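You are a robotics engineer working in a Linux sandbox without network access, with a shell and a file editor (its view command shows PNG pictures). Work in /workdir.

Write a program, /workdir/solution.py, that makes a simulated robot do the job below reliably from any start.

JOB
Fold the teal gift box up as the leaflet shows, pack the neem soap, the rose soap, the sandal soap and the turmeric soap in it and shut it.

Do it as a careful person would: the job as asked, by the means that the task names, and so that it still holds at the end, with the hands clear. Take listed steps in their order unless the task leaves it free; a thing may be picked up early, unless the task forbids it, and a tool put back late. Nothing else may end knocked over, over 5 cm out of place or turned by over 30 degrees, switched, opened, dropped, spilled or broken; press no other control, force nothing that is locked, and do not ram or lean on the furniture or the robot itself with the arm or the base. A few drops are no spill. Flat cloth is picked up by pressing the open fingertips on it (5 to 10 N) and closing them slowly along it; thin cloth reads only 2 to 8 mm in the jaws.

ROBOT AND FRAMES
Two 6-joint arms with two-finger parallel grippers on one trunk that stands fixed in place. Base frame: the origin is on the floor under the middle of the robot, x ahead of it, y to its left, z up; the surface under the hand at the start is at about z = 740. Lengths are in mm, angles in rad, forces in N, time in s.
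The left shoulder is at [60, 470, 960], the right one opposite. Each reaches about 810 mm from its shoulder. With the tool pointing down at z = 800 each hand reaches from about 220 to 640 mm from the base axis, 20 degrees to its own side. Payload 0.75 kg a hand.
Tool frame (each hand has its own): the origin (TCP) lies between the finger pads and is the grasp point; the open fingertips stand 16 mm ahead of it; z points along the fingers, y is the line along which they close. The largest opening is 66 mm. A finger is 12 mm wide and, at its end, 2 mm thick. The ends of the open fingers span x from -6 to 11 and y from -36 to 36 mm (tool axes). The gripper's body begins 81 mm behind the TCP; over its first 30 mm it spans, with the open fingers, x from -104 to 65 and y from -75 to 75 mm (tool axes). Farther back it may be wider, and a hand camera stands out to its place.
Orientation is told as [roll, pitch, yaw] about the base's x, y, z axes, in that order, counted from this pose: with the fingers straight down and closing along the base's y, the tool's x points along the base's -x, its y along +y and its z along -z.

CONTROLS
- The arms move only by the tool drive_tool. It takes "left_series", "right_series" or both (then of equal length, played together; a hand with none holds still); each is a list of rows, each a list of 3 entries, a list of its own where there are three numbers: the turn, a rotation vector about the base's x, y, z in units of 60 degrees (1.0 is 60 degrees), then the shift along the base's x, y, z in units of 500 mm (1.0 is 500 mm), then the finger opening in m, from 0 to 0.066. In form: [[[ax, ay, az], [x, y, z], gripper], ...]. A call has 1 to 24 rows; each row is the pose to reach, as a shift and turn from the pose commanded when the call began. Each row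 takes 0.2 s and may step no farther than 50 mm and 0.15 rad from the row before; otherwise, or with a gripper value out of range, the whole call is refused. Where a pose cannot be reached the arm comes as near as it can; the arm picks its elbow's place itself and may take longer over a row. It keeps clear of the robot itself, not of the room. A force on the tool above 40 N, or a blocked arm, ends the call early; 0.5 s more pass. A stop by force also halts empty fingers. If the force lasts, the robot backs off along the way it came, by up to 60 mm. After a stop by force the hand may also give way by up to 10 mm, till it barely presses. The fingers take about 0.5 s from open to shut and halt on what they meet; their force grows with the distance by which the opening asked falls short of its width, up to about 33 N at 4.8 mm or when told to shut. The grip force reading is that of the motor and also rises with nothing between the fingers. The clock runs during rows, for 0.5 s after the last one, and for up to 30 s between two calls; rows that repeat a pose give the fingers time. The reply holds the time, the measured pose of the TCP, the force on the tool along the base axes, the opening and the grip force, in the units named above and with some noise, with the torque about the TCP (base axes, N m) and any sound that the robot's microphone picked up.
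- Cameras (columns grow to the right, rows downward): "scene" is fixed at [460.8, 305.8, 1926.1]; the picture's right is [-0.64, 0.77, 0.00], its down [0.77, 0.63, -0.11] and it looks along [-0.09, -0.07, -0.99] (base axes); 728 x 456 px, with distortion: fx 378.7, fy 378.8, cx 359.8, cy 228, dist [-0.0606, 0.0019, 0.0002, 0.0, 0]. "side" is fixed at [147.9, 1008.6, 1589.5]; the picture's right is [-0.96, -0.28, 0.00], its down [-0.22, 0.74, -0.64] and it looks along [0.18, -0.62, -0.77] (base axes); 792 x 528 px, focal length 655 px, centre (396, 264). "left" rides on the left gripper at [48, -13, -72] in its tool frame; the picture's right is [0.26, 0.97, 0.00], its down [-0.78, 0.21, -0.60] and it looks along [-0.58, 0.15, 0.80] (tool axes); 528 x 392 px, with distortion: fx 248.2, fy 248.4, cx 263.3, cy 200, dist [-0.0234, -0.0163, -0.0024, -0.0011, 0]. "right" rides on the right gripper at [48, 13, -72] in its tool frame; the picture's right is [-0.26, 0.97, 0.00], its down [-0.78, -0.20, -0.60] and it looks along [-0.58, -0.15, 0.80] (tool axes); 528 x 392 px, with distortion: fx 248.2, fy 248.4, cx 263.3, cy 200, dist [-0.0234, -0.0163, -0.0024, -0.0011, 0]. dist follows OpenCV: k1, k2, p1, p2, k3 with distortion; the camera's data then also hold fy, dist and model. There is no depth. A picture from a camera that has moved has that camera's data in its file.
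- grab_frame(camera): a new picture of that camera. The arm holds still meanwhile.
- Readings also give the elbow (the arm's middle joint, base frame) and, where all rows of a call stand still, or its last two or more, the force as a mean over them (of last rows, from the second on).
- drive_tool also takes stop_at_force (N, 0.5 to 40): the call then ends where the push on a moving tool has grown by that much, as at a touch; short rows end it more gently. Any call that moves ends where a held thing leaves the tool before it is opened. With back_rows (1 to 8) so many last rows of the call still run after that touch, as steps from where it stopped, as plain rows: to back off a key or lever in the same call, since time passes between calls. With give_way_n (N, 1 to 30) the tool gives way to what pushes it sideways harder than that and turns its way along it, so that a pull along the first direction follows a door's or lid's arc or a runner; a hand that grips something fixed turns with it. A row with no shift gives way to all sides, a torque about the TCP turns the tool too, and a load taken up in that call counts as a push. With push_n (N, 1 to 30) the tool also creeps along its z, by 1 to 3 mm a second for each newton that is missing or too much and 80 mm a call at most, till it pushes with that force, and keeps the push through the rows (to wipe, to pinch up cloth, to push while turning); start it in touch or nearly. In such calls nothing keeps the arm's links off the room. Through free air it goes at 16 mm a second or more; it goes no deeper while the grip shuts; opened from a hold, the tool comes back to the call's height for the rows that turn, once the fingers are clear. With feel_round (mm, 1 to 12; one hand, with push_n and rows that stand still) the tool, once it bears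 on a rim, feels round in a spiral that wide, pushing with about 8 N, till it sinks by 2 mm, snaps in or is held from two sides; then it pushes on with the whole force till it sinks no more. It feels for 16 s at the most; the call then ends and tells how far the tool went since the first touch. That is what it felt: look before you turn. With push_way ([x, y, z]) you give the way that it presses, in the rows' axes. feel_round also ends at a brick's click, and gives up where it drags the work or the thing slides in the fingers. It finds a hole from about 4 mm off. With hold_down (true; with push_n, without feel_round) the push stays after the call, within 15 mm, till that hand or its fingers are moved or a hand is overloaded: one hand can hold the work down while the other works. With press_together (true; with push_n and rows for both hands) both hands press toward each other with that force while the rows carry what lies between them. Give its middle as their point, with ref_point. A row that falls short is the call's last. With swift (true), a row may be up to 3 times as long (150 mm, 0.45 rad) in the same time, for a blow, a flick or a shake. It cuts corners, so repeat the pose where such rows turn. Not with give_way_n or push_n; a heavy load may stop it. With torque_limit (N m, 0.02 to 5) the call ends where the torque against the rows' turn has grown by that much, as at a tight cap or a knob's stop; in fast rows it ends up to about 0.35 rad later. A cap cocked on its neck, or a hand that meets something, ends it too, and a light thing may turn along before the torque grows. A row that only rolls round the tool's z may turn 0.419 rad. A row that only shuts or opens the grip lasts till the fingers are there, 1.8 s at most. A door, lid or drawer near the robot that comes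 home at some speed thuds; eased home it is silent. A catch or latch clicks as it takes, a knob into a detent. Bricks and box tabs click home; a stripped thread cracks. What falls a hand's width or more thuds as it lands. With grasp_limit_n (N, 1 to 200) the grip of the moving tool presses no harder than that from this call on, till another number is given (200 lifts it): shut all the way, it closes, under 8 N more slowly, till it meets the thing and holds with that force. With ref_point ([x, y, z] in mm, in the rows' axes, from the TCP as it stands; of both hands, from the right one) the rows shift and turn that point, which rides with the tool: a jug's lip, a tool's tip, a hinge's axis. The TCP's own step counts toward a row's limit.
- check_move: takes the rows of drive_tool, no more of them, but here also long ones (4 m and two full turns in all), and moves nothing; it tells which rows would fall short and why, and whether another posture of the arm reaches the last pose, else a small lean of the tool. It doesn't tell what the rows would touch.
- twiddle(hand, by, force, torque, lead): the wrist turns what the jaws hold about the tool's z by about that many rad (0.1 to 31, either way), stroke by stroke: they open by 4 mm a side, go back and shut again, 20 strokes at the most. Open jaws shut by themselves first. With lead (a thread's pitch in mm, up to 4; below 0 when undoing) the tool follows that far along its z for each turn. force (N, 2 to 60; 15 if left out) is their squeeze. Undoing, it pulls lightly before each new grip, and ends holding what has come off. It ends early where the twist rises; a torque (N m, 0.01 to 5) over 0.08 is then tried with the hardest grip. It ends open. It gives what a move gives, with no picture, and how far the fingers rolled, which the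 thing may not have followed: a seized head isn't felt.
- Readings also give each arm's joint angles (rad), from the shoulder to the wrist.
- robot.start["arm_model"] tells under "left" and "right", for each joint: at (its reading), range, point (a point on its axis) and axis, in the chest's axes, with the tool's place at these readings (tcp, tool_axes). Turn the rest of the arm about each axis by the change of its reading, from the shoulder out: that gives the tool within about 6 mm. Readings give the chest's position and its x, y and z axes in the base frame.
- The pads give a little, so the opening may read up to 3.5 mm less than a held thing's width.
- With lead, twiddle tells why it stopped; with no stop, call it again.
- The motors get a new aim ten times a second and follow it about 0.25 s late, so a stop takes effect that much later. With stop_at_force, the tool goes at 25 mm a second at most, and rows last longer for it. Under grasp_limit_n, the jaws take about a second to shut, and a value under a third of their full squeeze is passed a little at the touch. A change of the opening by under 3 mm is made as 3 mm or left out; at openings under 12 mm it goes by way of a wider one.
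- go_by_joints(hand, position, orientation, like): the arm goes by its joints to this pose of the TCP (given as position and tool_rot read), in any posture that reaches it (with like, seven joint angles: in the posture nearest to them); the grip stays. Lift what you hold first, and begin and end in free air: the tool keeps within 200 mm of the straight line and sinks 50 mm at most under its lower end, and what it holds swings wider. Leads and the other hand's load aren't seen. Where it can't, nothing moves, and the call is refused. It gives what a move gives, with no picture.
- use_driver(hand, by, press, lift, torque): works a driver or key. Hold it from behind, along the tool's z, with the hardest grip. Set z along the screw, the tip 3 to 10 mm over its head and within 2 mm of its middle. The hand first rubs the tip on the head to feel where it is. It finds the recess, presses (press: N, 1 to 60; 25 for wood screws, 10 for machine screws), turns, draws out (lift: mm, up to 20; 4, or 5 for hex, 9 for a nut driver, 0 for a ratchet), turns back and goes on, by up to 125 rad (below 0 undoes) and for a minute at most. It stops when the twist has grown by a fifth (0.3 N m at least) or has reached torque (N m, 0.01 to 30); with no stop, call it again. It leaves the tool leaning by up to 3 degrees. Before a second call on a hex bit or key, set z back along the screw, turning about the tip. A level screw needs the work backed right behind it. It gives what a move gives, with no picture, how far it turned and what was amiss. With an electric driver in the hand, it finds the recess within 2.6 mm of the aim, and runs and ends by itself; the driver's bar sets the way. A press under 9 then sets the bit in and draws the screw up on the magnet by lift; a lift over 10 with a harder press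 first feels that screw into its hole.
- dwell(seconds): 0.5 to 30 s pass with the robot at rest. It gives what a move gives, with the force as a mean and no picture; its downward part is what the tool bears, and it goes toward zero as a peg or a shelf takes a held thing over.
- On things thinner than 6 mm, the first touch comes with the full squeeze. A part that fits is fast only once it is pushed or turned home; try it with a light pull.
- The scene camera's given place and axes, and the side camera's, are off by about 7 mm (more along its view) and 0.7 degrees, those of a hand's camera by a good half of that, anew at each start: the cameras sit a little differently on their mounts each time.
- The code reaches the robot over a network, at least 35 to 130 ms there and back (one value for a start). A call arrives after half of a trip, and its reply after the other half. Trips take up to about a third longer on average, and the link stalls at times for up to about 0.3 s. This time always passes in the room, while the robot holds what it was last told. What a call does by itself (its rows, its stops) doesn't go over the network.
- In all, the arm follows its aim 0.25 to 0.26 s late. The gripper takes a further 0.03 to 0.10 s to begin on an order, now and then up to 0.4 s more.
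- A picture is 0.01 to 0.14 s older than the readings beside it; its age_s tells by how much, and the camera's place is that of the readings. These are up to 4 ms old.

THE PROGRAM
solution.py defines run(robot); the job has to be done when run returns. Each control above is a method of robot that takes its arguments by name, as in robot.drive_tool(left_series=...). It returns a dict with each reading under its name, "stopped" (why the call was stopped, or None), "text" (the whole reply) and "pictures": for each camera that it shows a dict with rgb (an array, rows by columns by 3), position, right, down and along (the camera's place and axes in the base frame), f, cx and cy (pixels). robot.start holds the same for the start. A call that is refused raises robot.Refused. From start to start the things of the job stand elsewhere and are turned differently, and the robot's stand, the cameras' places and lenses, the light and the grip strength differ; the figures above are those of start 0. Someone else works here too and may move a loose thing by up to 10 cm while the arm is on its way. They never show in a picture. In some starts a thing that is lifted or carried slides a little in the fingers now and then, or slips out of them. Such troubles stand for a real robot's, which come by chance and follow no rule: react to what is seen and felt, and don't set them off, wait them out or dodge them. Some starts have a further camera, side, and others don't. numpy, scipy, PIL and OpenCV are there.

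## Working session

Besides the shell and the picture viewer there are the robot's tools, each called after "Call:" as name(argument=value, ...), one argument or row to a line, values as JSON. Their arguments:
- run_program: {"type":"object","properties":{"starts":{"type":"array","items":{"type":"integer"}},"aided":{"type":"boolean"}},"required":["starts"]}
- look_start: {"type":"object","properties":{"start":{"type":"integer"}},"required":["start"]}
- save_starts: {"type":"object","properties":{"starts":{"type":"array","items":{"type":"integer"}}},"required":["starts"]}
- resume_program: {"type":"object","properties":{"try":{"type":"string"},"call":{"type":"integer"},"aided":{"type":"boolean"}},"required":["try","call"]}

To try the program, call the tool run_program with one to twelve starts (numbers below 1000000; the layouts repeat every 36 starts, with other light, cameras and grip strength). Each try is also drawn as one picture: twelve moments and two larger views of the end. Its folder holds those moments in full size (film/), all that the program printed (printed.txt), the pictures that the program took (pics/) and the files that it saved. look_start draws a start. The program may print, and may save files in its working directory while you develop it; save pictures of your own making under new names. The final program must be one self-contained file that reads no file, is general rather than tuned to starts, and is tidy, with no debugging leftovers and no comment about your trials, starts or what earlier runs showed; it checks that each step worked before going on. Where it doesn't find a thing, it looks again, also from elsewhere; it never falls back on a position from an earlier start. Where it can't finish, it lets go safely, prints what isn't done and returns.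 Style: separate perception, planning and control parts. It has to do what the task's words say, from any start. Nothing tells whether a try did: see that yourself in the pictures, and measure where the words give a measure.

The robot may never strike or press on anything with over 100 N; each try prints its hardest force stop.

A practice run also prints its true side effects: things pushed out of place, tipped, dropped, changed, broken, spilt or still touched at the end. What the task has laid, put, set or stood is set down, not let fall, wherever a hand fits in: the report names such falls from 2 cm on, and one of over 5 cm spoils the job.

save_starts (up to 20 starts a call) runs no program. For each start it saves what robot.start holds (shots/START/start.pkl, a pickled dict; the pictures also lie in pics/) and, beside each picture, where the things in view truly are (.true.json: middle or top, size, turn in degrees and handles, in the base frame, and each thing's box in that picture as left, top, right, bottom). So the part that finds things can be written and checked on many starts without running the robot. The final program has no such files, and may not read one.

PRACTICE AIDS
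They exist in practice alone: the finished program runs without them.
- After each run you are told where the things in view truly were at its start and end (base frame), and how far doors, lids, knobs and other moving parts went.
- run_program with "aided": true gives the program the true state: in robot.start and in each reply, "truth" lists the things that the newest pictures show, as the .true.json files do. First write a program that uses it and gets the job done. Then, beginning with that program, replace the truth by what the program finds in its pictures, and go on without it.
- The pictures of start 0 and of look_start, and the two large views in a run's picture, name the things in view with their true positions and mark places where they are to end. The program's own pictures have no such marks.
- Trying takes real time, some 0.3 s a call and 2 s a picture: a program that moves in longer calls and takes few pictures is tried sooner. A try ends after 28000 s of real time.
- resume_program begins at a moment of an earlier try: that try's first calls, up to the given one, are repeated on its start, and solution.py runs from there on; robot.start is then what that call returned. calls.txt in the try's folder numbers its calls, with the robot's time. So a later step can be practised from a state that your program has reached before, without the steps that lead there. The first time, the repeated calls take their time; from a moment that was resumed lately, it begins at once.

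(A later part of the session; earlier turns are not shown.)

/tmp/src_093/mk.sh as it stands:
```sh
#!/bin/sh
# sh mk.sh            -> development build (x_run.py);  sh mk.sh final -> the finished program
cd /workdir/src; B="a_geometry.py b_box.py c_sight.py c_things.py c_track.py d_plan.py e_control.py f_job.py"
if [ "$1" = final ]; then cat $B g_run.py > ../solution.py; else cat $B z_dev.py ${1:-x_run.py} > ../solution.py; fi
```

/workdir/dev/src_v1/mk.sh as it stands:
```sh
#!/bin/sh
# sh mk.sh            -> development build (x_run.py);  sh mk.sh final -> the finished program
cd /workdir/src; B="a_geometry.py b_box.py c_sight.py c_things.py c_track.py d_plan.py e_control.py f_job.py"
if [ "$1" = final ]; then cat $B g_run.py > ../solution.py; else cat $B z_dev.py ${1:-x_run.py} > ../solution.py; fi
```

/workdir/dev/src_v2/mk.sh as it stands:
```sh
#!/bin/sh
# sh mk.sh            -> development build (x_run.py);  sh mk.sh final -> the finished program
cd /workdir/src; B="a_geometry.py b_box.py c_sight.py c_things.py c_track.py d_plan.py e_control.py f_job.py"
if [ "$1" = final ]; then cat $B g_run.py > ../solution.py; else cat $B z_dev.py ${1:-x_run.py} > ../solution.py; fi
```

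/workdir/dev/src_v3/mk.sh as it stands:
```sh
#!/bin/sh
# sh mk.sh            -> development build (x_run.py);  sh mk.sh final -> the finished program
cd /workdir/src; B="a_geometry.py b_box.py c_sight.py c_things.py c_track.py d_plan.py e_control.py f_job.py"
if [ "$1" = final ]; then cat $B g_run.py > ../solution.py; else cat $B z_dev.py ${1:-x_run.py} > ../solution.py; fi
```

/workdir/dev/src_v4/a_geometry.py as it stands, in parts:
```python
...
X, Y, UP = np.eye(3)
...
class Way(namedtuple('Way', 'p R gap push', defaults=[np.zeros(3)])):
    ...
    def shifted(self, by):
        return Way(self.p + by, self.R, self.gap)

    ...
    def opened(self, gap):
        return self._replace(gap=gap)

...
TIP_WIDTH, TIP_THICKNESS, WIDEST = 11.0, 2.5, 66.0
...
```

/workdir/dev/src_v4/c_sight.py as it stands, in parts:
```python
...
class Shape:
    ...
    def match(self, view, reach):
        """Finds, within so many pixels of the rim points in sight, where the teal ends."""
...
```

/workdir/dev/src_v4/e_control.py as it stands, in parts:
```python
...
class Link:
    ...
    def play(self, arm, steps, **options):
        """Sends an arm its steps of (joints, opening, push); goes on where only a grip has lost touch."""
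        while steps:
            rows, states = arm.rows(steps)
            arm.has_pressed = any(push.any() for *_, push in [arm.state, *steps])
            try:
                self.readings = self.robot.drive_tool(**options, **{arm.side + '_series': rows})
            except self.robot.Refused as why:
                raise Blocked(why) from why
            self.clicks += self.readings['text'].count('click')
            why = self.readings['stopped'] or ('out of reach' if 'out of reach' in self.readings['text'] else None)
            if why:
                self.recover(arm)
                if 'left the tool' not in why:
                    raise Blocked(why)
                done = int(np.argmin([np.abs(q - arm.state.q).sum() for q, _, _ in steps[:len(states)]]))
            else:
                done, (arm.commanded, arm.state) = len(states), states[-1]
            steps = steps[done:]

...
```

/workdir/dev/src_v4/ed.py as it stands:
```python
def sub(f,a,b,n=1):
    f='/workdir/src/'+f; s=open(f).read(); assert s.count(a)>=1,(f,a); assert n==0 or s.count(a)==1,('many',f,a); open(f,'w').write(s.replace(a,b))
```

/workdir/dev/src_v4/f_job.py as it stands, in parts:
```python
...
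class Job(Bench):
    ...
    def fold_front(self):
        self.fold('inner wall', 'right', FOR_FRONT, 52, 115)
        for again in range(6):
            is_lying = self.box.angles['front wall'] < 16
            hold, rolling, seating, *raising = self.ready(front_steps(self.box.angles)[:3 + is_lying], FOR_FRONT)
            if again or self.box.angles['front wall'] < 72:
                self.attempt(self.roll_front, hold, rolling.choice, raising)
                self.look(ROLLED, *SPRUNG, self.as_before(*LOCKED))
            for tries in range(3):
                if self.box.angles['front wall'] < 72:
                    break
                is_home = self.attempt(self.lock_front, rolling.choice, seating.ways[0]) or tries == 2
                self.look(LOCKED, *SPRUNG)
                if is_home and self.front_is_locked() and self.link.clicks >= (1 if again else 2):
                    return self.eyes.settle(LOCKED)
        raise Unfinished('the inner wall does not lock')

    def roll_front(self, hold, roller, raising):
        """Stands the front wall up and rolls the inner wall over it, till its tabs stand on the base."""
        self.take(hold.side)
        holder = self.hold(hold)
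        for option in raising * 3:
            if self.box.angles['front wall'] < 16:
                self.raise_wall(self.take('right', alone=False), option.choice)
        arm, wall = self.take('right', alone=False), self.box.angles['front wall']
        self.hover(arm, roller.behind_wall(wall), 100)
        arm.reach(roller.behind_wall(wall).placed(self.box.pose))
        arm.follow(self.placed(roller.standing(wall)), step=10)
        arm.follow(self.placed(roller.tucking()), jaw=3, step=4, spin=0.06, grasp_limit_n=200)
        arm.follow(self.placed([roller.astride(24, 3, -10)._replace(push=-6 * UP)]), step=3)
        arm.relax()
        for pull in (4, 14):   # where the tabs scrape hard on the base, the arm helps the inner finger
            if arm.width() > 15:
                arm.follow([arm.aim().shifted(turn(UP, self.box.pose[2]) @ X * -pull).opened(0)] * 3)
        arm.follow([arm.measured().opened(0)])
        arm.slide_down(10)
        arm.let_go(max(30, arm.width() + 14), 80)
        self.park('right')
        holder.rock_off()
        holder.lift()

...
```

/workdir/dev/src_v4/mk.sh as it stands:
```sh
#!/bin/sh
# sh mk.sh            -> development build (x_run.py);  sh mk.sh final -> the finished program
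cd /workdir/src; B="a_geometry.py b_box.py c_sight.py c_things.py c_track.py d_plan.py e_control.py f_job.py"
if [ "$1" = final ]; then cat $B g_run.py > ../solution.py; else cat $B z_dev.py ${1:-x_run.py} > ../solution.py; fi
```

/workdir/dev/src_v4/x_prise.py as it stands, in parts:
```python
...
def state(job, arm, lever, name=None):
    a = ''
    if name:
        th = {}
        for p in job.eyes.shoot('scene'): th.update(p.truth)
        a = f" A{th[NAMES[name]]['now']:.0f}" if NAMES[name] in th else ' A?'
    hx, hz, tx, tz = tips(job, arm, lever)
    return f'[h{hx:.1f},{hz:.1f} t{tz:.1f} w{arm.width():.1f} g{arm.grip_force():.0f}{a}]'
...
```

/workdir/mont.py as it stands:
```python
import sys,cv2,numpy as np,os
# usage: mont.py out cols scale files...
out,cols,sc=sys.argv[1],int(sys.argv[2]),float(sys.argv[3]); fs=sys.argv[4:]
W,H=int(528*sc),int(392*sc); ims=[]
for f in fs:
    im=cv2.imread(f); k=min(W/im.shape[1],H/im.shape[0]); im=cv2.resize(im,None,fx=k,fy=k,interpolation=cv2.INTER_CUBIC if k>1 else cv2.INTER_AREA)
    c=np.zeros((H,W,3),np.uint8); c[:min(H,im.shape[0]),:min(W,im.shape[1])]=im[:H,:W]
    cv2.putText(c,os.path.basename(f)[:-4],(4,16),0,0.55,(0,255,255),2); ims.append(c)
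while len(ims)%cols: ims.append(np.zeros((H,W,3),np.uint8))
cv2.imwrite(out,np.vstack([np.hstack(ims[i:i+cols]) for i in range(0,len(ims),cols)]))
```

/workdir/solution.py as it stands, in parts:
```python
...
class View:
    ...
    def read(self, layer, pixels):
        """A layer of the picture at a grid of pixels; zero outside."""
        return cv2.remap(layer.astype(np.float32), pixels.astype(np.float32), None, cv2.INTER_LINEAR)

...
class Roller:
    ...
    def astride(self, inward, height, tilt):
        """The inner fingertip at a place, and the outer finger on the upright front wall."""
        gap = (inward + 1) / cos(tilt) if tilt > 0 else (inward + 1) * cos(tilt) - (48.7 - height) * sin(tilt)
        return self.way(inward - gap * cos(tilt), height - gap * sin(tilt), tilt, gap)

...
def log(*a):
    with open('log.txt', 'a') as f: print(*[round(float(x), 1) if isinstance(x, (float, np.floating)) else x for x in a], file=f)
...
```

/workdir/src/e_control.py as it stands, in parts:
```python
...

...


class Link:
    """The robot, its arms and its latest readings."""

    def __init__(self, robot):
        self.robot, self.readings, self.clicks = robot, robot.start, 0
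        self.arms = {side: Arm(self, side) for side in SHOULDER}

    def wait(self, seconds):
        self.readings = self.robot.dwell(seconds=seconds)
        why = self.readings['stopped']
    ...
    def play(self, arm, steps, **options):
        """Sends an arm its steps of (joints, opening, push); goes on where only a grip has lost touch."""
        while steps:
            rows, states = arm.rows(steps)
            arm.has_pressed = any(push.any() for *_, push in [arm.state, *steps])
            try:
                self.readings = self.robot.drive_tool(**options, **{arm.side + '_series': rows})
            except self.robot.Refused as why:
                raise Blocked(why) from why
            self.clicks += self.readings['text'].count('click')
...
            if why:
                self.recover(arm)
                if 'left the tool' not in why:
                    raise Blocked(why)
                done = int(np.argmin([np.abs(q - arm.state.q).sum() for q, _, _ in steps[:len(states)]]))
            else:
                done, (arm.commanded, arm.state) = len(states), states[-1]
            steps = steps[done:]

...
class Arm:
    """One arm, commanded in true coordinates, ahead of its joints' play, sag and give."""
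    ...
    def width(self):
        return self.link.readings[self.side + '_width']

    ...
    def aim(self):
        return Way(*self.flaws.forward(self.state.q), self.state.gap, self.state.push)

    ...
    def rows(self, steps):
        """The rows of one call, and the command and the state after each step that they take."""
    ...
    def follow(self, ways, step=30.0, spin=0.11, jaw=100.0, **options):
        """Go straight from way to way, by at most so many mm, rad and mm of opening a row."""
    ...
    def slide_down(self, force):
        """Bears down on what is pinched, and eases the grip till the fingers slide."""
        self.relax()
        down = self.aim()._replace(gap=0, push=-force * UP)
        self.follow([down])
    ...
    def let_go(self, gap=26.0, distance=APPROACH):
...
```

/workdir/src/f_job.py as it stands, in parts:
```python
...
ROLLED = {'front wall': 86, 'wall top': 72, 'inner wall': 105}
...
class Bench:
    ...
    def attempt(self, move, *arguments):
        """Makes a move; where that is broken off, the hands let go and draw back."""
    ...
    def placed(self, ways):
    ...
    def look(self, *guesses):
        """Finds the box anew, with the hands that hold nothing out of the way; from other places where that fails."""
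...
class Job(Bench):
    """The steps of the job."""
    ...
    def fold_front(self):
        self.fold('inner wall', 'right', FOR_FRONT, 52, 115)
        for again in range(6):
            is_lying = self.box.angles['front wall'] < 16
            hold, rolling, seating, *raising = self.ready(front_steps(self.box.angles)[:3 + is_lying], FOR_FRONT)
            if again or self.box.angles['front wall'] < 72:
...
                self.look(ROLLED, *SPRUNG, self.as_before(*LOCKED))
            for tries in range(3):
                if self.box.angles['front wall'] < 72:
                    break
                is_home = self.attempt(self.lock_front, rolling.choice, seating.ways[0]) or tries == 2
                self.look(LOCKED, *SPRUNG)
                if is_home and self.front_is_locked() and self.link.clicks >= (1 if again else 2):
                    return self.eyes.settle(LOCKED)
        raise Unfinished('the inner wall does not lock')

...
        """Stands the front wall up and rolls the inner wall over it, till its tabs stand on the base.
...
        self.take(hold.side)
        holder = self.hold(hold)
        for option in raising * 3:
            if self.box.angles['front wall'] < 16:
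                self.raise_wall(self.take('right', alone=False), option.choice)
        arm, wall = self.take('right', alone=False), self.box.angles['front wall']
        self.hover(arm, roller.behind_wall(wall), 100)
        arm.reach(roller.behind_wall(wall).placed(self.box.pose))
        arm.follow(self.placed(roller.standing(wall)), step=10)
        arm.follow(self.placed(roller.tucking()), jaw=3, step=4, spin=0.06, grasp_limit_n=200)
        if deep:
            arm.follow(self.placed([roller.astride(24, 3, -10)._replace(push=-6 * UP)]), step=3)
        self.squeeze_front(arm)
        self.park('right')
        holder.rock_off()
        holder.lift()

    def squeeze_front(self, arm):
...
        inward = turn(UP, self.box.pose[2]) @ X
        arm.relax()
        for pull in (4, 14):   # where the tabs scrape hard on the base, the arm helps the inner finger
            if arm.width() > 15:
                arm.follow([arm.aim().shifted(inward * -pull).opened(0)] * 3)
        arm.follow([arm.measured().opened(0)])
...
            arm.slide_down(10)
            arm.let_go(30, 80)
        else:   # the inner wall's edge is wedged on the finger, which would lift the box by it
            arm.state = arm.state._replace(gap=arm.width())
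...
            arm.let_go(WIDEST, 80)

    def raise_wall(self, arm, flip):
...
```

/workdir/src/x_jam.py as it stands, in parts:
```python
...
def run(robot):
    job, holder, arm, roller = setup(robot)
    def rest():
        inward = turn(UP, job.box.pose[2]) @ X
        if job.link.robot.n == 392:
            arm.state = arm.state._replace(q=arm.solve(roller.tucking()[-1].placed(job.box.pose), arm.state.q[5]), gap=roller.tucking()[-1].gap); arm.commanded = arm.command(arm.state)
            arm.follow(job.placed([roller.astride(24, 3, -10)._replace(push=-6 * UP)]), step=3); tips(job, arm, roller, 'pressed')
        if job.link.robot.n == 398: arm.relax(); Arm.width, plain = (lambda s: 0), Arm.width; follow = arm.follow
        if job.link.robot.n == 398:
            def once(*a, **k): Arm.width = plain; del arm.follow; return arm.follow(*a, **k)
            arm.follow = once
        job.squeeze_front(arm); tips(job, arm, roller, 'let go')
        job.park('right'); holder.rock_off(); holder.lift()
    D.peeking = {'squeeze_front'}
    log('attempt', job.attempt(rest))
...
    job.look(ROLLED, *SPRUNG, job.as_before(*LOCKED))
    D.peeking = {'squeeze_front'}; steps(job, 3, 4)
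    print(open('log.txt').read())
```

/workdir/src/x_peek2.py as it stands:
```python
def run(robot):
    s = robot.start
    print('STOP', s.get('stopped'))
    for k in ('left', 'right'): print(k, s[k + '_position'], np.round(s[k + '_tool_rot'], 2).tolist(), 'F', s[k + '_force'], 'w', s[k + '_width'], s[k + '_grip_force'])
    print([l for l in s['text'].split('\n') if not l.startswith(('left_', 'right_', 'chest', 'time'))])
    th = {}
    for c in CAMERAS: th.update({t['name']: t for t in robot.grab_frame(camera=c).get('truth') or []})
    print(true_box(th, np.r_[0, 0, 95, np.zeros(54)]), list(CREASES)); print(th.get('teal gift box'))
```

Call:
resume_program(
  try="124_start1058",
  call=398,
  aided=true,
)

```text
start 1058: the program ran to its end; ended at 1118 s after 154 calls; force stops 1, the hardest at 51 N; side effects: soap dish was pushed out of place; picture: runs/132_start1058/film.png
truly, at the start (base frame, mm): teal gift box middle [406.0, 202.0, 741.0], turned -90.0 degrees; neem soap middle [447.0, -41.0, 754.0], turned -78.0 degrees; teal gift box inside top [407.0, 202.0, 743.0], turned -90.0 degrees; rose soap middle [364.0, -55.0, 754.0], turned -83.0 degrees; sandal soap middle [464.0, -143.0, 754.0], turned -85.0 degrees; turmeric soap middle [381.0, -157.0, 754.0], turned -79.0 degrees; guest soap tray middle [414.0, -99.0, 747.0], turned -171.0 degrees; teal gift box front wall middle [315.0, 202.0, 741.0], turned to -0.0 degrees (shut 90.0, open 0.0); teal gift box wall top middle [288.0, 203.0, 741.0], turned to -0.0 degrees (shut 90.0, open 0.0); teal gift box inner wall middle [261.0, 203.0, 741.0], turned to -0.0 degrees (shut 90.0, open 0.0); teal gift box right front ear middle [313.0, 77.0, 741.0], turned to -0.0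 degrees (shut 90.0, open 0.0); teal gift box right side middle [405.0, 76.0, 741.0], turned to 0.0 degrees (shut 90.0, open 0.0); teal gift box left front ear middle [314.0, 328.0, 741.0], turned to -0.0 degrees (shut 90.0, open 0.0); teal gift box back wall middle [497.0, 201.0, 741.0], turned to -0.0 degrees (shut 90.0, open 0.0); teal gift box left side middle [406.0, 328.0, 741.0], turned to 0.0 degrees (shut 90.0, open 0.0); teal gift box right back ear middle [495.0, 76.0, 741.0], turned to 0.0 degrees (shut 90.0, open 0.0)
truly, at the end (base frame, mm): teal gift box middle [345.0, -44.0, 742.0], turned 8.0 degrees; neem soap middle [645.0, -199.0, 754.0], turned -78.0 degrees; teal gift box inside top [344.0, -43.0, 743.0], turned 8.0 degrees; rose soap middle [563.0, -212.0, 754.0], turned -83.0 degrees; sandal soap middle [662.0, -301.0, 754.0], turned -85.0 degrees; turmeric soap middle [579.0, -315.0, 754.0], turned -79.0 degrees; guest soap tray middle [612.0, -257.0, 747.0], turned -171.0 degrees; teal gift box wall top middle [353.0, -107.0, 790.0], turned to 83.7 degrees (shut 90.0, open 0.0); teal gift box front wall middle [354.0, -110.0, 766.0], turned to 89.4 degrees (shut 90.0, open 0.0); teal gift box inner wall middle [353.0, -103.0, 767.0], turned to 95.4 degrees (shut 90.0, open 0.0); teal gift box left front ear middle [281.0, -117.0, 766.0], turned to 89.6 degrees (shut 90.0, open 0.0); teal gift box lid flap middle [309.0, 211.0, 742.0], turned to 0.0 degrees (shut 90.0, open 0.0); teal gift box right side middle [446.0, -30.0, 766.0], turned to 88.9 degrees (shut 90.0, open 0.0); teal gift box lid middle [320.0, 130.0, 742.0], turned to 0.0 degrees (shut 90.0, open 0.0); teal gift box left side middle [243.0, -58.0, 766.0], turned to 88.9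 degrees (shut 90.0, open 0.0); teal gift box left lid wing middle [206.0, 118.0, 742.0], turned to 0.0 degrees (shut 90.0, open 0.0)
truly, parts that move: teal gift box front wall turns from 90 (shut) to 0 (open) degrees: -0 at the start, -0 to 90.6 on the way, 89.4 at the end; teal gift box wall top turns from 90 (shut) to 0 (open) degrees: -0 at the start, -0 to 83.7 on the way, 83.7 at the end; teal gift box inner wall turns from 90 (shut) to 0 (open) degrees: -0 at the start, -0 to 127.4 on the way, 95.4 at the end; teal gift box right front ear turns from 90 (shut) to 0 (open) degrees: -0 at the start, -0 to 92.7 on the way, 89.6 at the end; teal gift box right side turns from 90 (shut) to 0 (open) degrees: 0 at the start, 0 to 88.9 on the way, 88.9 at the end; teal gift box left front ear turns from 90 (shut) to 0 (open) degrees: -0 at the start, -0 to 92.8 on the way, 89.6 at the end; teal gift box back wall turns from 90 (shut) to 0 (open) degrees: -0 at the start, -0.1 to 1.1 on the way, -0.1 at the end; teal gift box left side turns from 90 (shut) to 0 (open) degrees: 0 at the start, 0 to 88.9 on the way, 88.9 at the end
DONE 552 1117.6
resumed 124_start1058 398
  squeeze_front
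      402 slid r err [0. 0. 0.] w 25.1/0 g 8.4 F [ 5. -5.  8.] | [-4.  3. -1.] fw=90 wt=29 iw=125 ls=87 lfe=90 lbe=85 rs=88 rbe=84
   stop 403 stopped in row 6 (right hand): the force on the tool passed  holder F [-3 -2 17] -> [-2  3  2]
  !! 403 ['r'] stopped in row 6 (right hand): the force on the tool passed its limit  [] [5 8 5]
   again 404 ['l3'] [ 0 -2 12]
   blocked in squeeze_front stopped in row 6 (right hand): the force on the to
  free_hands
attempt False
413 t844 look [333 -33  95] e [-4.8  1.2 -0.3] 351/2  fw=46(51) wt=44(49) iw=77(67) 2.4s
== locking the front wall
  roll_front
   touch left -0.7 err [0.8, -0.6, 0.5]
  squeeze_front
440 t896 look [334 -34  95] e [-4.9  1.4  0. ] 310/5  fw=51(52) wt=31(51) iw=89(67) 2.7s
  roll_front
   touch left -0.9 err [0.8, -0.8, 0.5]
  squeeze_front
467 t948 look [335 -35  96] e [-5.4  1.  -0.4] 368/5  fw=52(53) wt=42(51) iw=76(67) 2.2s
  roll_front
   touch left -0.5 err [0.3, -1.2, 0.5]
  squeeze_front
494 t999 look [337 -37  96] e [-5.6  1.3 -0.2] 271/1  fw=52(53) wt=42(51) iw=77(67) 2.8s
  roll_front
   touch left -0.7 err [0.6, -0.7, 0.5]
  squeeze_front
521 t1052 look [339 -37  97] e [-5.1  1.  -0.3] 315/1  fw=84(90) wt=71(71) iw=96(108) 1.9s
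  lock_front
   pinch 8.8 9.4
   REACH ["right hand out of reach, approached as far as the arm can: row 1 (row 1: the arm can't take that pose from this posture; short by 0.0 mm and 0.052 rad)"] ([[[-9.934562141861929e-18, -2.648593739468305e-17, 2.5690248573991573e-17], [1.1368683772161603e-16, 0.0, 0.0], 0.008666666666666666], [[-9.93923337957349e-18, -2.9789672712451085e-17, 2.5372959605722972e-17], [1.1368683772161603e-16, 0.0, 0.0], 0.017333333333333333], [[-9.93923337957349e-18, -2.9789672712451085e-17, 2.5372959605722972e-17], [1.1368683772161603e-16, 0.0, 0.0], 0.026]], [0.908, 0.686, 0.0, 1.569, -0.01, 0.843, 0.74], [354.9, -95.1, 765.2])
  !! 529 ['r']  ["right hand out of reach, approached as far as the arm can: row 1 (row 1: the arm can't take that p [0 0 1]
   blocked in lock_front out of reach
  free_hands
534 t1079 look [339 -40  97] e [-5.3  1.5 -0.2] 338/1  fw=84(90) wt=72(75) iw=89(104) 2.8s
  lock_front
   pinch 8.8 9.6
  !! 546 ['r']  ['heard: click, click'] [ 1  0 23]
552 t1118 look [339 -42  97] e [-5.8  1.2 -0.3] 363/2  fw=84(89) wt=87(84) iw=88(95) 2.1s
```

```bash
cd /workdir && cut -c1-900 runs/132_start1058/log.txt | head -50
```

```text
resumed 124_start1058 398
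  squeeze_front
      402 slid r err [0. 0. 0.] w 25.1/0 g 8.4 F [ 5. -5.  8.] | [-4.  3. -1.] fw=90 wt=29 iw=125 ls=87 lfe=90 lbe=85 rs=88 rbe=84
   stop 403 stopped in row 6 (right hand): the force on the tool passed  holder F [-3 -2 17] -> [-2  3  2]
  !! 403 ['r'] stopped in row 6 (right hand): the force on the tool passed its limit  [] [5 8 5]
   again 404 ['l3'] [ 0 -2 12]
   blocked in squeeze_front stopped in row 6 (right hand): the force on the to
  free_hands
attempt False
413 t844 look [333 -33  95] e [-4.8  1.2 -0.3] 351/2  fw=46(51) wt=44(49) iw=77(67) 2.4s
== locking the front wall
  roll_front
   touch left -0.7 err [0.8, -0.6, 0.5]
  squeeze_front
440 t896 look [334 -34  95] e [-4.9  1.4  0. ] 310/5  fw=51(52) wt=31(51) iw=89(67) 2.7s
  roll_front
   touch left -0.9 err [0.8, -0.8, 0.5]
  squeeze_front
467 t948 look [335 -35  96] e [-5.4  1.  -0.4] 368/5  fw=52(53) wt=42(51) iw=76(67) 2.2s
  roll_front
   touch left -0.5 err [0.3, -1.2, 0.5]
  squeeze_front
494 t999 look [337 -37  96] e [-5.6  1.3 -0.2] 271/1  fw=52(53) wt=42(51) iw=77(67) 2.8s
  roll_front
   touch left -0.7 err [0.6, -0.7, 0.5]
  squeeze_front
521 t1052 look [339 -37  97] e [-5.1  1.  -0.3] 315/1  fw=84(90) wt=71(71) iw=96(108) 1.9s
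  lock_front
   pinch 8.8 9.4
   REACH ["right hand out of reach, approached as far as the arm can: row 1 (row 1: the arm can't take that pose from this posture; short by 0.0 mm and 0.052 rad)"] ([[[-9.934562141861929e-18, -2.648593739468305e-17, 2.5690248573991573e-17], [1.1368683772161603e-16, 0.0, 0.0], 0.008666666666666666], [[-9.93923337957349e-18, -2.9789672712451085e-17, 2.5372959605722972e-17], [1.1368683772161603e-16, 0.0, 0.0], 0.017333333333333333], [[-9.93923337957349e-18, -2.9789672712451085e-17, 2.5372959605722972e-17], [1.1368683772161603e-16, 0.0, 0.0], 0.026]], [0.908, 0.686, 0.0, 1.569, -0.01, 0.843, 0.74], [354.9, -95.1, 765.2])
  !! 529 ['r']  ["right hand out of reach, approached as far as the arm can: row 1 (row 1: the arm can't take that p [0 0 1]
   blocked in lock_front out of reach
  free_hands
534 t1079 look [339 -40  97] e [-5.3  1.5 -0.2] 338/1  fw=84(90) wt=72(75) iw=89(104) 2.8s
  lock_front
   pinch 8.8 9.6
  !! 546 ['r']  ['heard: click, click'] [ 1  0 23]
552 t1118 look [339 -42  97] e [-5.8  1.2 -0.3] 363/2  fw=84(89) wt=87(84) iw=88(95) 2.1s
```

```bash
cd /workdir/src && sed -n 1,14p a_geometry.py && python3 - <<'EOF'
from ed import sub
sub('f_job.py', '''        arm.slide_down(10)
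        if arm.width() > 16:   # the inner wall's edge is wedged on the finger, which would lift the box by it
            arm.state = arm.state._replace(gap=arm.width())
            arm.follow([arm.aim().shifted(inward * 15).opened(WIDEST)], jaw=8)
        arm.let_go(max(30, arm.state.gap), 80)
''', '''        if arm.width() < 19:
            arm.slide_down(10)
            arm.let_go(30, 80)
        else:   # the inner wall's edge is wedged on the finger, which would lift the box by it
            arm.state = arm.state._replace(gap=arm.width())
            arm.follow([arm.aim().shifted(inward * 15 + UP * 3).opened(WIDEST)], jaw=8)
            arm.let_go(WIDEST, 80)
''')
sub('f_job.py', "self.attempt(self.roll_front, hold, rolling.choice, raising)", "self.attempt(self.roll_front, hold, rolling.choice, raising, again % 2 == 0)")
sub('f_job.py', '''    def roll_front(self, hold, roller, raising):
        """Stands the front wall up and rolls the inner wall over it, till its tabs stand on the base."""''', '''    def roll_front(self, hold, roller, raising, deep):
        """Stands the front wall up and rolls the inner wall over it, till its tabs stand on the base.
        A deep pinch has the most leverage on stiff card; a higher one leaves room to draw limp card down."""''')
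sub('f_job.py', '''        arm.follow(self.placed([roller.astride(24, 3, -10)._replace(push=-6 * UP)]), step=3)
''', '''        if deep:
            arm.follow(self.placed([roller.astride(24, 3, -10)._replace(push=-6 * UP)]), step=3)
''')
sub('f_job.py', '"""Pinches the inner wall against the front wall at their foot, and lets go."""', '"""Pinches the inner wall against the front wall, draws it down, and lets go."""')
sub('e_control.py', '''            why = self.readings['stopped'] or ('out of reach' if 'out of reach' in self.readings['text'] else None)
''', '''            why = self.readings['stopped'] or ('out of reach' if fell_short(self.readings['text']) else None)
''')
sub('e_control.py', '''class Link:
''', '''def fell_short(reply):
    """Whether the arm could not follow its rows. A first row that is in its place and only lacks some turn does not count."""
    return 'out of reach' in reply and not ('can: row 1 (' in reply and 'short by 0.0 mm' in reply)


class Link:
''')
s = open('x_jam.py').read()
s = s.replace("Arm.width, plain = (lambda s: 0), Arm.width", "Arm.width, plain = (lambda s: 0), Arm.width")
s = s.replace("D.peeking = set(); steps", "D.peeking = {'squeeze_front'}; steps")
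s = s.replace("    job.look(ROLLED,", "    plain_roll = Job.roll_front; Job.roll_front = lambda s, h, r, a, deep: (log('deep', not deep), plain_roll(s, h, r, a, not deep))\n    job.look(ROLLED,")
open('x_jam.py', 'w').write(s)
EOF
sh mk.sh x_jam.py && python3 -m py_compile ../solution.py
```

```text
"""Fold the teal gift box as the leaflet shows, pack the four soaps in it and shut it.

Parts: geometry, the model of the box, perception, planning, arm control, and the job itself.
Lengths are in mm, forces in N, joint angles in rad, all other angles in degrees.
"""
from collections import Counter, namedtuple
from contextlib import suppress
from functools import partial

import cv2
import numpy as np
from scipy.spatial.transform import Rotation
```

Call:
resume_program(
  try="124_start1058",
  call=398,
  aided=true,
)

```text
start 1058: the program ran to its end; ended at 976 s after 101 calls; force stops 1, the hardest at 40 N; side effects: soap dish was pushed out of place; picture: runs/133_start1058/film.png
truly, at the start (base frame, mm): teal gift box middle [406.0, 202.0, 741.0], turned -90.0 degrees; neem soap middle [447.0, -41.0, 754.0], turned -78.0 degrees; teal gift box inside top [407.0, 202.0, 743.0], turned -90.0 degrees; rose soap middle [364.0, -55.0, 754.0], turned -83.0 degrees; sandal soap middle [464.0, -143.0, 754.0], turned -85.0 degrees; turmeric soap middle [381.0, -157.0, 754.0], turned -79.0 degrees; guest soap tray middle [414.0, -99.0, 747.0], turned -171.0 degrees; teal gift box front wall middle [315.0, 202.0, 741.0], turned to -0.0 degrees (shut 90.0, open 0.0); teal gift box wall top middle [288.0, 203.0, 741.0], turned to -0.0 degrees (shut 90.0, open 0.0); teal gift box inner wall middle [261.0, 203.0, 741.0], turned to -0.0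 degrees (shut 90.0, open 0.0); teal gift box right front ear middle [313.0, 77.0, 741.0], turned to -0.0 degrees (shut 90.0, open 0.0); teal gift box right side middle [405.0, 76.0, 741.0], turned to 0.0 degrees (shut 90.0, open 0.0); teal gift box left front ear middle [314.0, 328.0, 741.0], turned to -0.0 degrees (shut 90.0, open 0.0); teal gift box back wall middle [497.0, 201.0, 741.0], turned to -0.0 degrees (shut 90.0, open 0.0); teal gift box left side middle [406.0, 328.0, 741.0], turned to 0.0 degrees (shut 90.0, open 0.0); teal gift box right back ear middle [495.0, 76.0, 741.0], turned to 0.0 degrees (shut 90.0, open 0.0)
truly, at the end (base frame, mm): teal gift box middle [409.0, -79.0, 742.0], turned -55.0 degrees; neem soap middle [645.0, -199.0, 754.0], turned -78.0 degrees; teal gift box inside top [410.0, -78.0, 743.0], turned -55.0 degrees; rose soap middle [563.0, -212.0, 754.0], turned -83.0 degrees; sandal soap middle [662.0, -301.0, 754.0], turned -85.0 degrees; turmeric soap middle [579.0, -315.0, 754.0], turned -79.0 degrees; teal gift box right side middle [467.0, -163.0, 766.0], turned to 89.0 degrees (shut 90.0, open 0.0); teal gift box right front ear middle [398.0, -175.0, 766.0], turned to 89.6 degrees (shut 90.0, open 0.0); guest soap tray middle [612.0, -257.0, 747.0], turned -171.0 degrees; teal gift box wall top middle [357.0, -115.0, 790.0], turned to 86.2 degrees (shut 90.0, open 0.0); teal gift box right back ear middle [506.0, -103.0, 766.0], turned to 83.8 degrees (shut 90.0, open 0.0); teal gift box front wall middle [354.0, -117.0, 766.0], turned to 89.4 degrees (shut 90.0, open 0.0); teal gift box inner wall middle [360.0, -113.0, 766.0], turned to 92.9 degrees (shut 90.0, open 0.0); teal gift box right lid wing middle [621.0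, -72.0, 742.0], turned to 0.3 degrees (shut 90.0, open 0.0); teal gift box left front ear middle [315.0, -55.0, 766.0], turned to 89.6 degrees (shut 90.0, open 0.0); teal gift box back wall middle [483.0, -27.0, 742.0], turned to -0.2 degrees (shut 90.0, open 0.0)
truly, parts that move: teal gift box front wall turns from 90 (shut) to 0 (open) degrees: -0 at the start, -0.7 to 90.6 on the way, 89.4 at the end; teal gift box wall top turns from 90 (shut) to 0 (open) degrees: -0 at the start, -0.1 to 106.3 on the way, 86.2 at the end; teal gift box inner wall turns from 90 (shut) to 0 (open) degrees: -0 at the start, -3.2 to 127.2 on the way, 92.9 at the end; teal gift box right front ear turns from 90 (shut) to 0 (open) degrees: -0 at the start, -27.2 to 148.5 on the way, 89.6 at the end; teal gift box right side turns from 90 (shut) to 0 (open) degrees: 0 at the start, 0 to 146.3 on the way, 89 at the end; teal gift box left front ear turns from 90 (shut) to 0 (open) degrees: -0 at the start, -17.7 to 151.2 on the way, 89.6 at the end; teal gift box back wall turns from 90 (shut) to 0 (open) degrees: -0 at the start, -2.7 to 0.5 on the way, -0.2 at the end; teal gift box left side turns from 90 (shut) to 0 (open) degrees: 0 at the start, 0 to 142.4 on the way, 89 at the end
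DONE 499 975.9
resumed 124_start1058 398
  squeeze_front
      403 L1920 r err [-8. -1.  0.] w 66.0/66 g 0.2 F [-17.   9.   9.] | [-4.  2. -1.] fw=74 wt=51 iw=66 lfe=88 lbe=85 rs=87 rfe=88 rbe=84
      407 let go tips [-5.5, 81.4, 59.7, 71.0] r err [-5.  5. -9.] w 66.0/66 g 0.0 F [ 0. -1. -8.] | [-3.  2. -1.] fw=51 lfe=86 rfe=85
attempt True
414 t840 look [334 -38  95] e [-6.2  1.5 -0.4] 346/1  fw=50(51) wt=43(50) iw=73(64) 2.7s
== locking the front wall
deep False
  roll_front
   touch left -0.6 err [2.0, -1.2, 0.5]
  squeeze_front
      431 L1913 r err [-3. -1. -1.] w 10.3/0 g 31.8 F [ 1. -3. -2.] | [-3. -7.  0.] fw=90 wt=69 iw=111 lfe=90 rfe=90
      435 L1914 r err [ 0. -0. -0.] w 10.1/0 g 31.4 F [ 12. -11.  -1.] | [-3. -7.  0.]
      438 slid r err [0. 0. 0.] w 10.6/0 g 8.1 F [ 5. -6.  4.] | [-3. -7.  0.]
446 t891 look [335 -37  95] e [-5.3  1.3 -0.2] 328/1  fw=51(52) wt=41(52) iw=77(66) 1.8s
deep True
  roll_front
   touch left -0.6 err [1.5, -3.1, 0.5]
  squeeze_front
      464 L1913 r err [-2. -2. -1.] w 11.4/0 g 32.8 F [ 7. -9.  2.] | [-3. -7.  0.]
      468 L1914 r err [ 0. -0.  0.] w 11.2/0 g 32.8 F [-20.  15.  11.] | [-3. -7.  0.]
      471 slid r err [0. 0. 0.] w 12.1/0 g 9.0 F [-12.  10.  17.] | [-3. -7.  0.]
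480 t943 look [337 -38  95] e [-5.7  1.1 -0.4] 356/1  fw=84(90) wt=67(72) iw=96(107) 2.3s
  lock_front
   pinch 8.4 21.1
      488 slid r err [0. 0. 0.] w 8.4/0 g 21.2 F [ 1.  0. 17.] | [-2. -5.  0.] wt=73 iw=107 ls=88
   REACH ["right hand out of reach, approached as far as the arm can: row 1 (row 1: the arm can't take that pose from this posture; short by 0.0 mm and 0.052 rad)"] ([[[-1.7495398124401277e-15, 1.3167623731584242e-15, -1.0019327863851383e-16], [-6.821210263296962e-16, -6.536993168992922e-16, -2.2737367544323206e-15], 0.008666666666666666], [[-1.752867772849343e-15, 1.3167574122864165e-15, -9.974024269214628e-17], [-6.821210263296962e-16, -6.536993168992922e-16, -2.2737367544323206e-15], 0.017333333333333333], [[-1.752867772849343e-15, 1.3167574122864165e-15, -9.974024269214628e-17], [-6.821210263296962e-16, -6.536993168992922e-16, -2.2737367544323206e-15], 0.026]], [0.92, 0.672, 0.0, 1.587, -0.023, 0.84, 0.789], [349.8, -94.9, 767.7])
  !! 489 ['r']  ["right hand out of reach, approached as far as the arm can: row 1 (row 1: the arm can't take that p [4 3 0]
  !! 493 ['r']  ['heard: click, click'] [ 4  7 21]
499 t976 look [403 -78  34] e [-5.1  0.2 -0.4] 392/2  fw=87(89) wt=90(86) iw=89(93) 3.2s
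```

```bash
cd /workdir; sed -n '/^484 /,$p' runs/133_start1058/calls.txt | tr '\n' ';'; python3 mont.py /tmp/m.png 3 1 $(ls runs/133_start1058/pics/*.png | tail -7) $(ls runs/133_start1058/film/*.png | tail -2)
```

```text
484 952.7 s drive_tool;485 954.9 s drive_tool;486 955.8 s drive_tool;487 957.0 s drive_tool;488 957.0 s grab_frame;489 958.9 s drive_tool;490 962.7 s drive_tool;491 963.6 s drive_tool;492 964.4 s drive_tool;493 966.1 s drive_tool;494 967.6 s drive_tool;495 973.1 s drive_tool;496 975.9 s drive_tool;497 975.9 s grab_frame;498 976.0 s grab_frame;499 976.1 s grab_frame;
```

View /tmp/m.png

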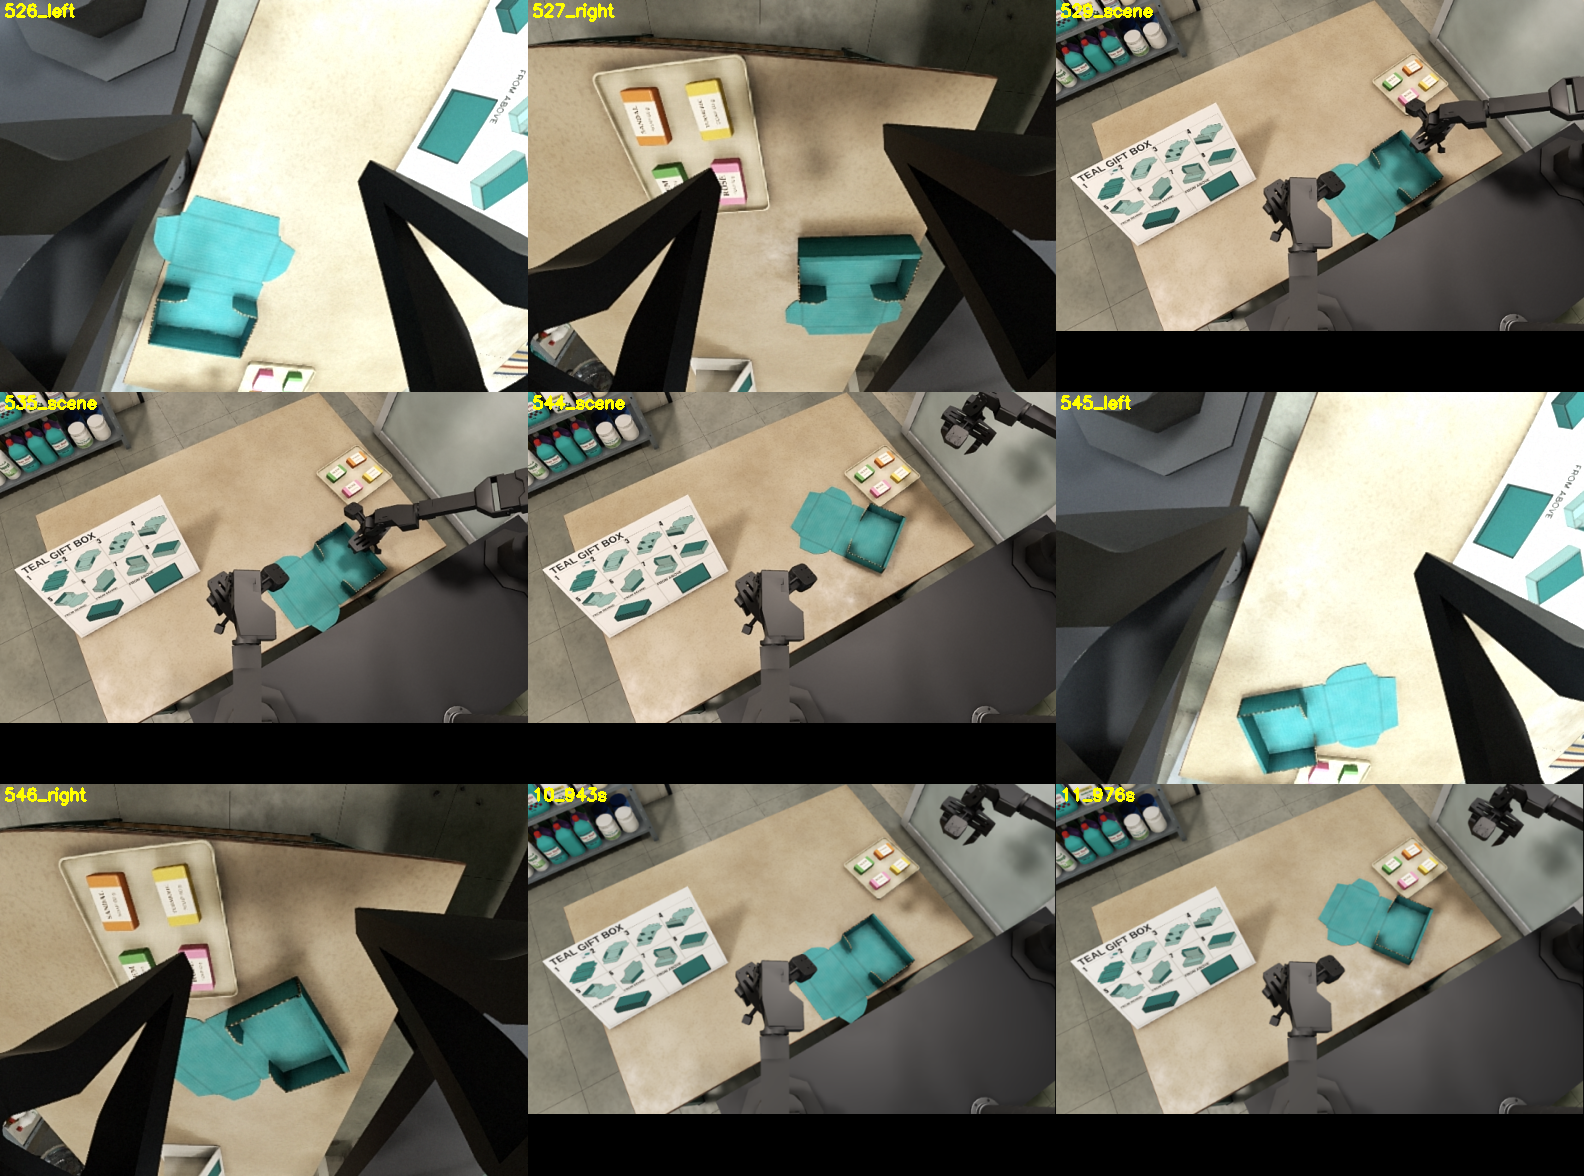

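```bash
cd /workdir; python3 - <<'EOF'
import glob,re
n=0
for f in sorted(glob.glob('/workdir/runs/*/log.txt')):
    last=None; lock=False
    for l in open(f):
        m=re.match(r'\d+ t\d+ look \[\s*(-?\d+)\s+(-?\d+)\s+(-?\d+)\]',l)
        if 'lock_front' in l: lock=True
        if m:
            p=[int(x) for x in m.groups()]
            if lock and last:
                n+=1
                if abs(p[2]-last[2])>4 or abs(p[0]-last[0])+abs(p[1]-last[1])>20: print(f,last,p)
            last=p; lock=False
print(n,'locks')
EOF
cd src && sh mk.sh x_peek2.py
```

```text
/workdir/runs/133_start1058/log.txt [337, -38, 95] [403, -78, 34]
81 locks
```

Call:
resume_program(
  try="133_start1058",
  call=494,
  aided=true,
)

```text
start 1058: the program ran to its end; ended at 968 s after 3 calls; force stops 0; side effects: soap dish was pushed out of place; picture: runs/134_start1058/film.png
truly, at the start (base frame, mm): teal gift box middle [406.0, 202.0, 741.0], turned -90.0 degrees; neem soap middle [447.0, -41.0, 754.0], turned -78.0 degrees; teal gift box inside top [407.0, 202.0, 743.0], turned -90.0 degrees; rose soap middle [364.0, -55.0, 754.0], turned -83.0 degrees; sandal soap middle [464.0, -143.0, 754.0], turned -85.0 degrees; turmeric soap middle [381.0, -157.0, 754.0], turned -79.0 degrees; guest soap tray middle [414.0, -99.0, 747.0], turned -171.0 degrees; teal gift box front wall middle [315.0, 202.0, 741.0], turned to -0.0 degrees (shut 90.0, open 0.0); teal gift box wall top middle [288.0, 203.0, 741.0], turned to -0.0 degrees (shut 90.0, open 0.0); teal gift box inner wall middle [261.0, 203.0, 741.0], turned to -0.0 degrees (shut 90.0, open 0.0); teal gift box right front ear middle [313.0, 77.0, 741.0], turned to -0.0 degrees (shut 90.0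, open 0.0); teal gift box right side middle [405.0, 76.0, 741.0], turned to 0.0 degrees (shut 90.0, open 0.0); teal gift box left front ear middle [314.0, 328.0, 741.0], turned to -0.0 degrees (shut 90.0, open 0.0); teal gift box back wall middle [497.0, 201.0, 741.0], turned to -0.0 degrees (shut 90.0, open 0.0); teal gift box left side middle [406.0, 328.0, 741.0], turned to 0.0 degrees (shut 90.0, open 0.0); teal gift box right back ear middle [495.0, 76.0, 741.0], turned to 0.0 degrees (shut 90.0, open 0.0)
truly, at the end (base frame, mm): teal gift box middle [409.0, -79.0, 742.0], turned -55.0 degrees; neem soap middle [645.0, -199.0, 754.0], turned -78.0 degrees; teal gift box inside top [410.0, -78.0, 743.0], turned -55.0 degrees; rose soap middle [563.0, -212.0, 754.0], turned -83.0 degrees; sandal soap middle [662.0, -301.0, 754.0], turned -85.0 degrees; turmeric soap middle [579.0, -315.0, 754.0], turned -79.0 degrees; teal gift box wall top middle [357.0, -115.0, 790.0], turned to 86.2 degrees (shut 90.0, open 0.0); teal gift box inner wall middle [360.0, -113.0, 766.0], turned to 92.9 degrees (shut 90.0, open 0.0); teal gift box front wall middle [354.0, -117.0, 766.0], turned to 89.4 degrees (shut 90.0, open 0.0); teal gift box left front ear middle [315.0, -55.0, 766.0], turned to 89.6 degrees (shut 90.0, open 0.0); teal gift box left side middle [351.0, 5.0, 766.0], turned to 89.0 degrees (shut 90.0, open 0.0); teal gift box right side middle [467.0, -163.0, 766.0], turned to 89.0 degrees (shut 90.0, open 0.0); teal gift box left back ear middle [420.0, 20.0, 766.0], turned to 84.7 degrees (shut 90.0, open 0.0); teal gift box right back ear middle [506.0, -103.0, 766.0], turned to 83.8 degrees (shut 90.0, open 0.0); teal gift box back wall middle [483.0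, -27.0, 742.0], turned to -0.2 degrees (shut 90.0, open 0.0); teal gift box lid middle [554.0, 21.0, 742.0], turned to 0.2 degrees (shut 90.0, open 0.0)
truly, parts that move: teal gift box front wall turns from 90 (shut) to 0 (open) degrees: -0 at the start, -0 to 90.6 on the way, 89.4 at the end; teal gift box wall top turns from 90 (shut) to 0 (open) degrees: -0 at the start, -0 to 86.2 on the way, 86.2 at the end; teal gift box inner wall turns from 90 (shut) to 0 (open) degrees: -0 at the start, -0 to 127.2 on the way, 92.9 at the end; teal gift box right front ear turns from 90 (shut) to 0 (open) degrees: -0 at the start, -0 to -0 on the way, -0 at the end; teal gift box right side turns from 90 (shut) to 0 (open) degrees: 0 at the start, 0 to 89 on the way, 89 at the end; teal gift box left front ear turns from 90 (shut) to 0 (open) degrees: -0 at the start, -0 to 92.9 on the way, 89.6 at the end; teal gift box back wall turns from 90 (shut) to 0 (open) degrees: -0 at the start, -0.2 to 0.3 on the way, -0.2 at the end; teal gift box left side turns from 90 (shut) to 0 (open) degrees: 0 at the start, 0 to 89 on the way, 89 at the end
STOP None
left [265.0, 399.2, 1081.1] [-0.02, 0.19, -1.35] F [3.2, -2.6, -0.6] w 66.0 0.0
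right [344.9, -95.4, 846.2] [0.04, 0.01, -1.43] F [0.1, -0.3, -8.9] w 19.6 0.1
["right joints allow a turn about the tool's z of: [0.698, -5.411]", 'stops so far: 1, the hardest at 40 N']
[409. -79.  35.  89.  86.  93.  -0.   0.  nan  89.  90.  85.  nan  89.  nan  84.  nan] ['front wall', 'wall top', 'inner wall', 'back wall', 'lid', 'flap', 'left side', 'left front ear', 'left back ear', 'left wing', 'right side', 'right front ear', 'right back ear', 'right wing']
{'name': 'teal gift box', 'centre': [409.0, -79.0, 742.0], 'size': [203.0, 133.0, 3.0], 'yaw': -55.0, 'tilt': 0, 'foot_top_z': [740.0, 743.0]}
```

```bash
cd /workdir/src && cp ../dev/src_v4/e_control.py e_control.py && python3 - <<'EOF'
from ed import sub
sub('f_job.py', "rolling.choice, raising, again % 2 == 0)", "rolling.choice, raising, 16 if again else 10)")
sub('f_job.py', '''    def roll_front(self, hold, roller, raising, deep):
        """Stands the front wall up and rolls the inner wall over it, till its tabs stand on the base.
        A deep pinch has the most leverage on stiff card; a higher one leaves room to draw limp card down."""''', '''    def roll_front(self, hold, roller, raising, force):
        """Stands the front wall up and rolls the inner wall over it, till its tabs stand on the base."""''')
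sub('f_job.py', '''        if deep:
            arm.follow(self.placed([roller.astride(24, 3, -10)._replace(push=-6 * UP)]), step=3)
''', '''        arm.follow(self.placed([roller.astride(24, 3, -10)._replace(push=-6 * UP)]), step=3)
''')
sub('f_job.py', "self.squeeze_front(arm)", "self.squeeze_front(arm, force)")
sub('f_job.py', '''    def squeeze_front(self, arm):
        """Pinches the inner wall against the front wall, draws it down, and lets go."""''', '''    def squeeze_front(self, arm, force):
        """Pinches the inner wall against the front wall, draws it down with that force, and lets go."""''')
sub('f_job.py', '''            arm.slide_down(10)
            arm.let_go(30, 80)
''', '''            arm.slide_down(force)
            arm.let_go(max(30, arm.width() + 14), 80)
''')
sub('f_job.py', '''        for again in range(6):
            is_lying''', '''        for again in range(9):
            is_lying''')
s = open('x_jam.py').read()
s = s.replace("job.squeeze_front(arm);", "job.squeeze_front(arm, 10);")
s = s.replace("lambda s, h, r, a, deep: (log('deep', not deep), plain_roll(s, h, r, a, not deep))", "lambda s, h, r, a, f: plain_roll(s, h, r, a, 16)")
s = s.replace("D.peeking = {'squeeze_front'}; steps", "D.peeking = {'none'}; steps")
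open('x_jam.py', 'w').write(s)
EOF
sh mk.sh final && diff ../dev/final_v4.py ../solution.py; sh mk.sh x_jam.py && python3 -m py_compile ../solution.py
```

```text
1867c1867
<         for again in range(6):
---
>         for again in range(9):
1871c1871
<                 self.attempt(self.roll_front, hold, rolling.choice, raising)
---
>                 self.attempt(self.roll_front, hold, rolling.choice, raising, 16 if again else 10)
1882c1882
<     def roll_front(self, hold, roller, raising):
---
>     def roll_front(self, hold, roller, raising, force):
1894a1895,1902
>         self.squeeze_front(arm, force)
>         self.park('right')
>         holder.rock_off()
>         holder.lift()
> 
>     def squeeze_front(self, arm, force):
>         """Pinches the inner wall against the front wall, draws it down with that force, and lets go."""
>         inward = turn(UP, self.box.pose[2]) @ X
1898c1906
<                 arm.follow([arm.aim().shifted(turn(UP, self.box.pose[2]) @ X * -pull).opened(0)] * 3)
---
>                 arm.follow([arm.aim().shifted(inward * -pull).opened(0)] * 3)
1900,1904c1908,1914
<         arm.slide_down(10)
<         arm.let_go(max(30, arm.width() + 14), 80)
<         self.park('right')
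<         holder.rock_off()
<         holder.lift()
---
>         if arm.width() < 19:
>             arm.slide_down(force)
>             arm.let_go(max(30, arm.width() + 14), 80)
>         else:   # the inner wall's edge is wedged on the finger, which would lift the box by it
>             arm.state = arm.state._replace(gap=arm.width())
>             arm.follow([arm.aim().shifted(inward * 15 + UP * 3).opened(WIDEST)], jaw=8)
>             arm.let_go(WIDEST, 80)
```

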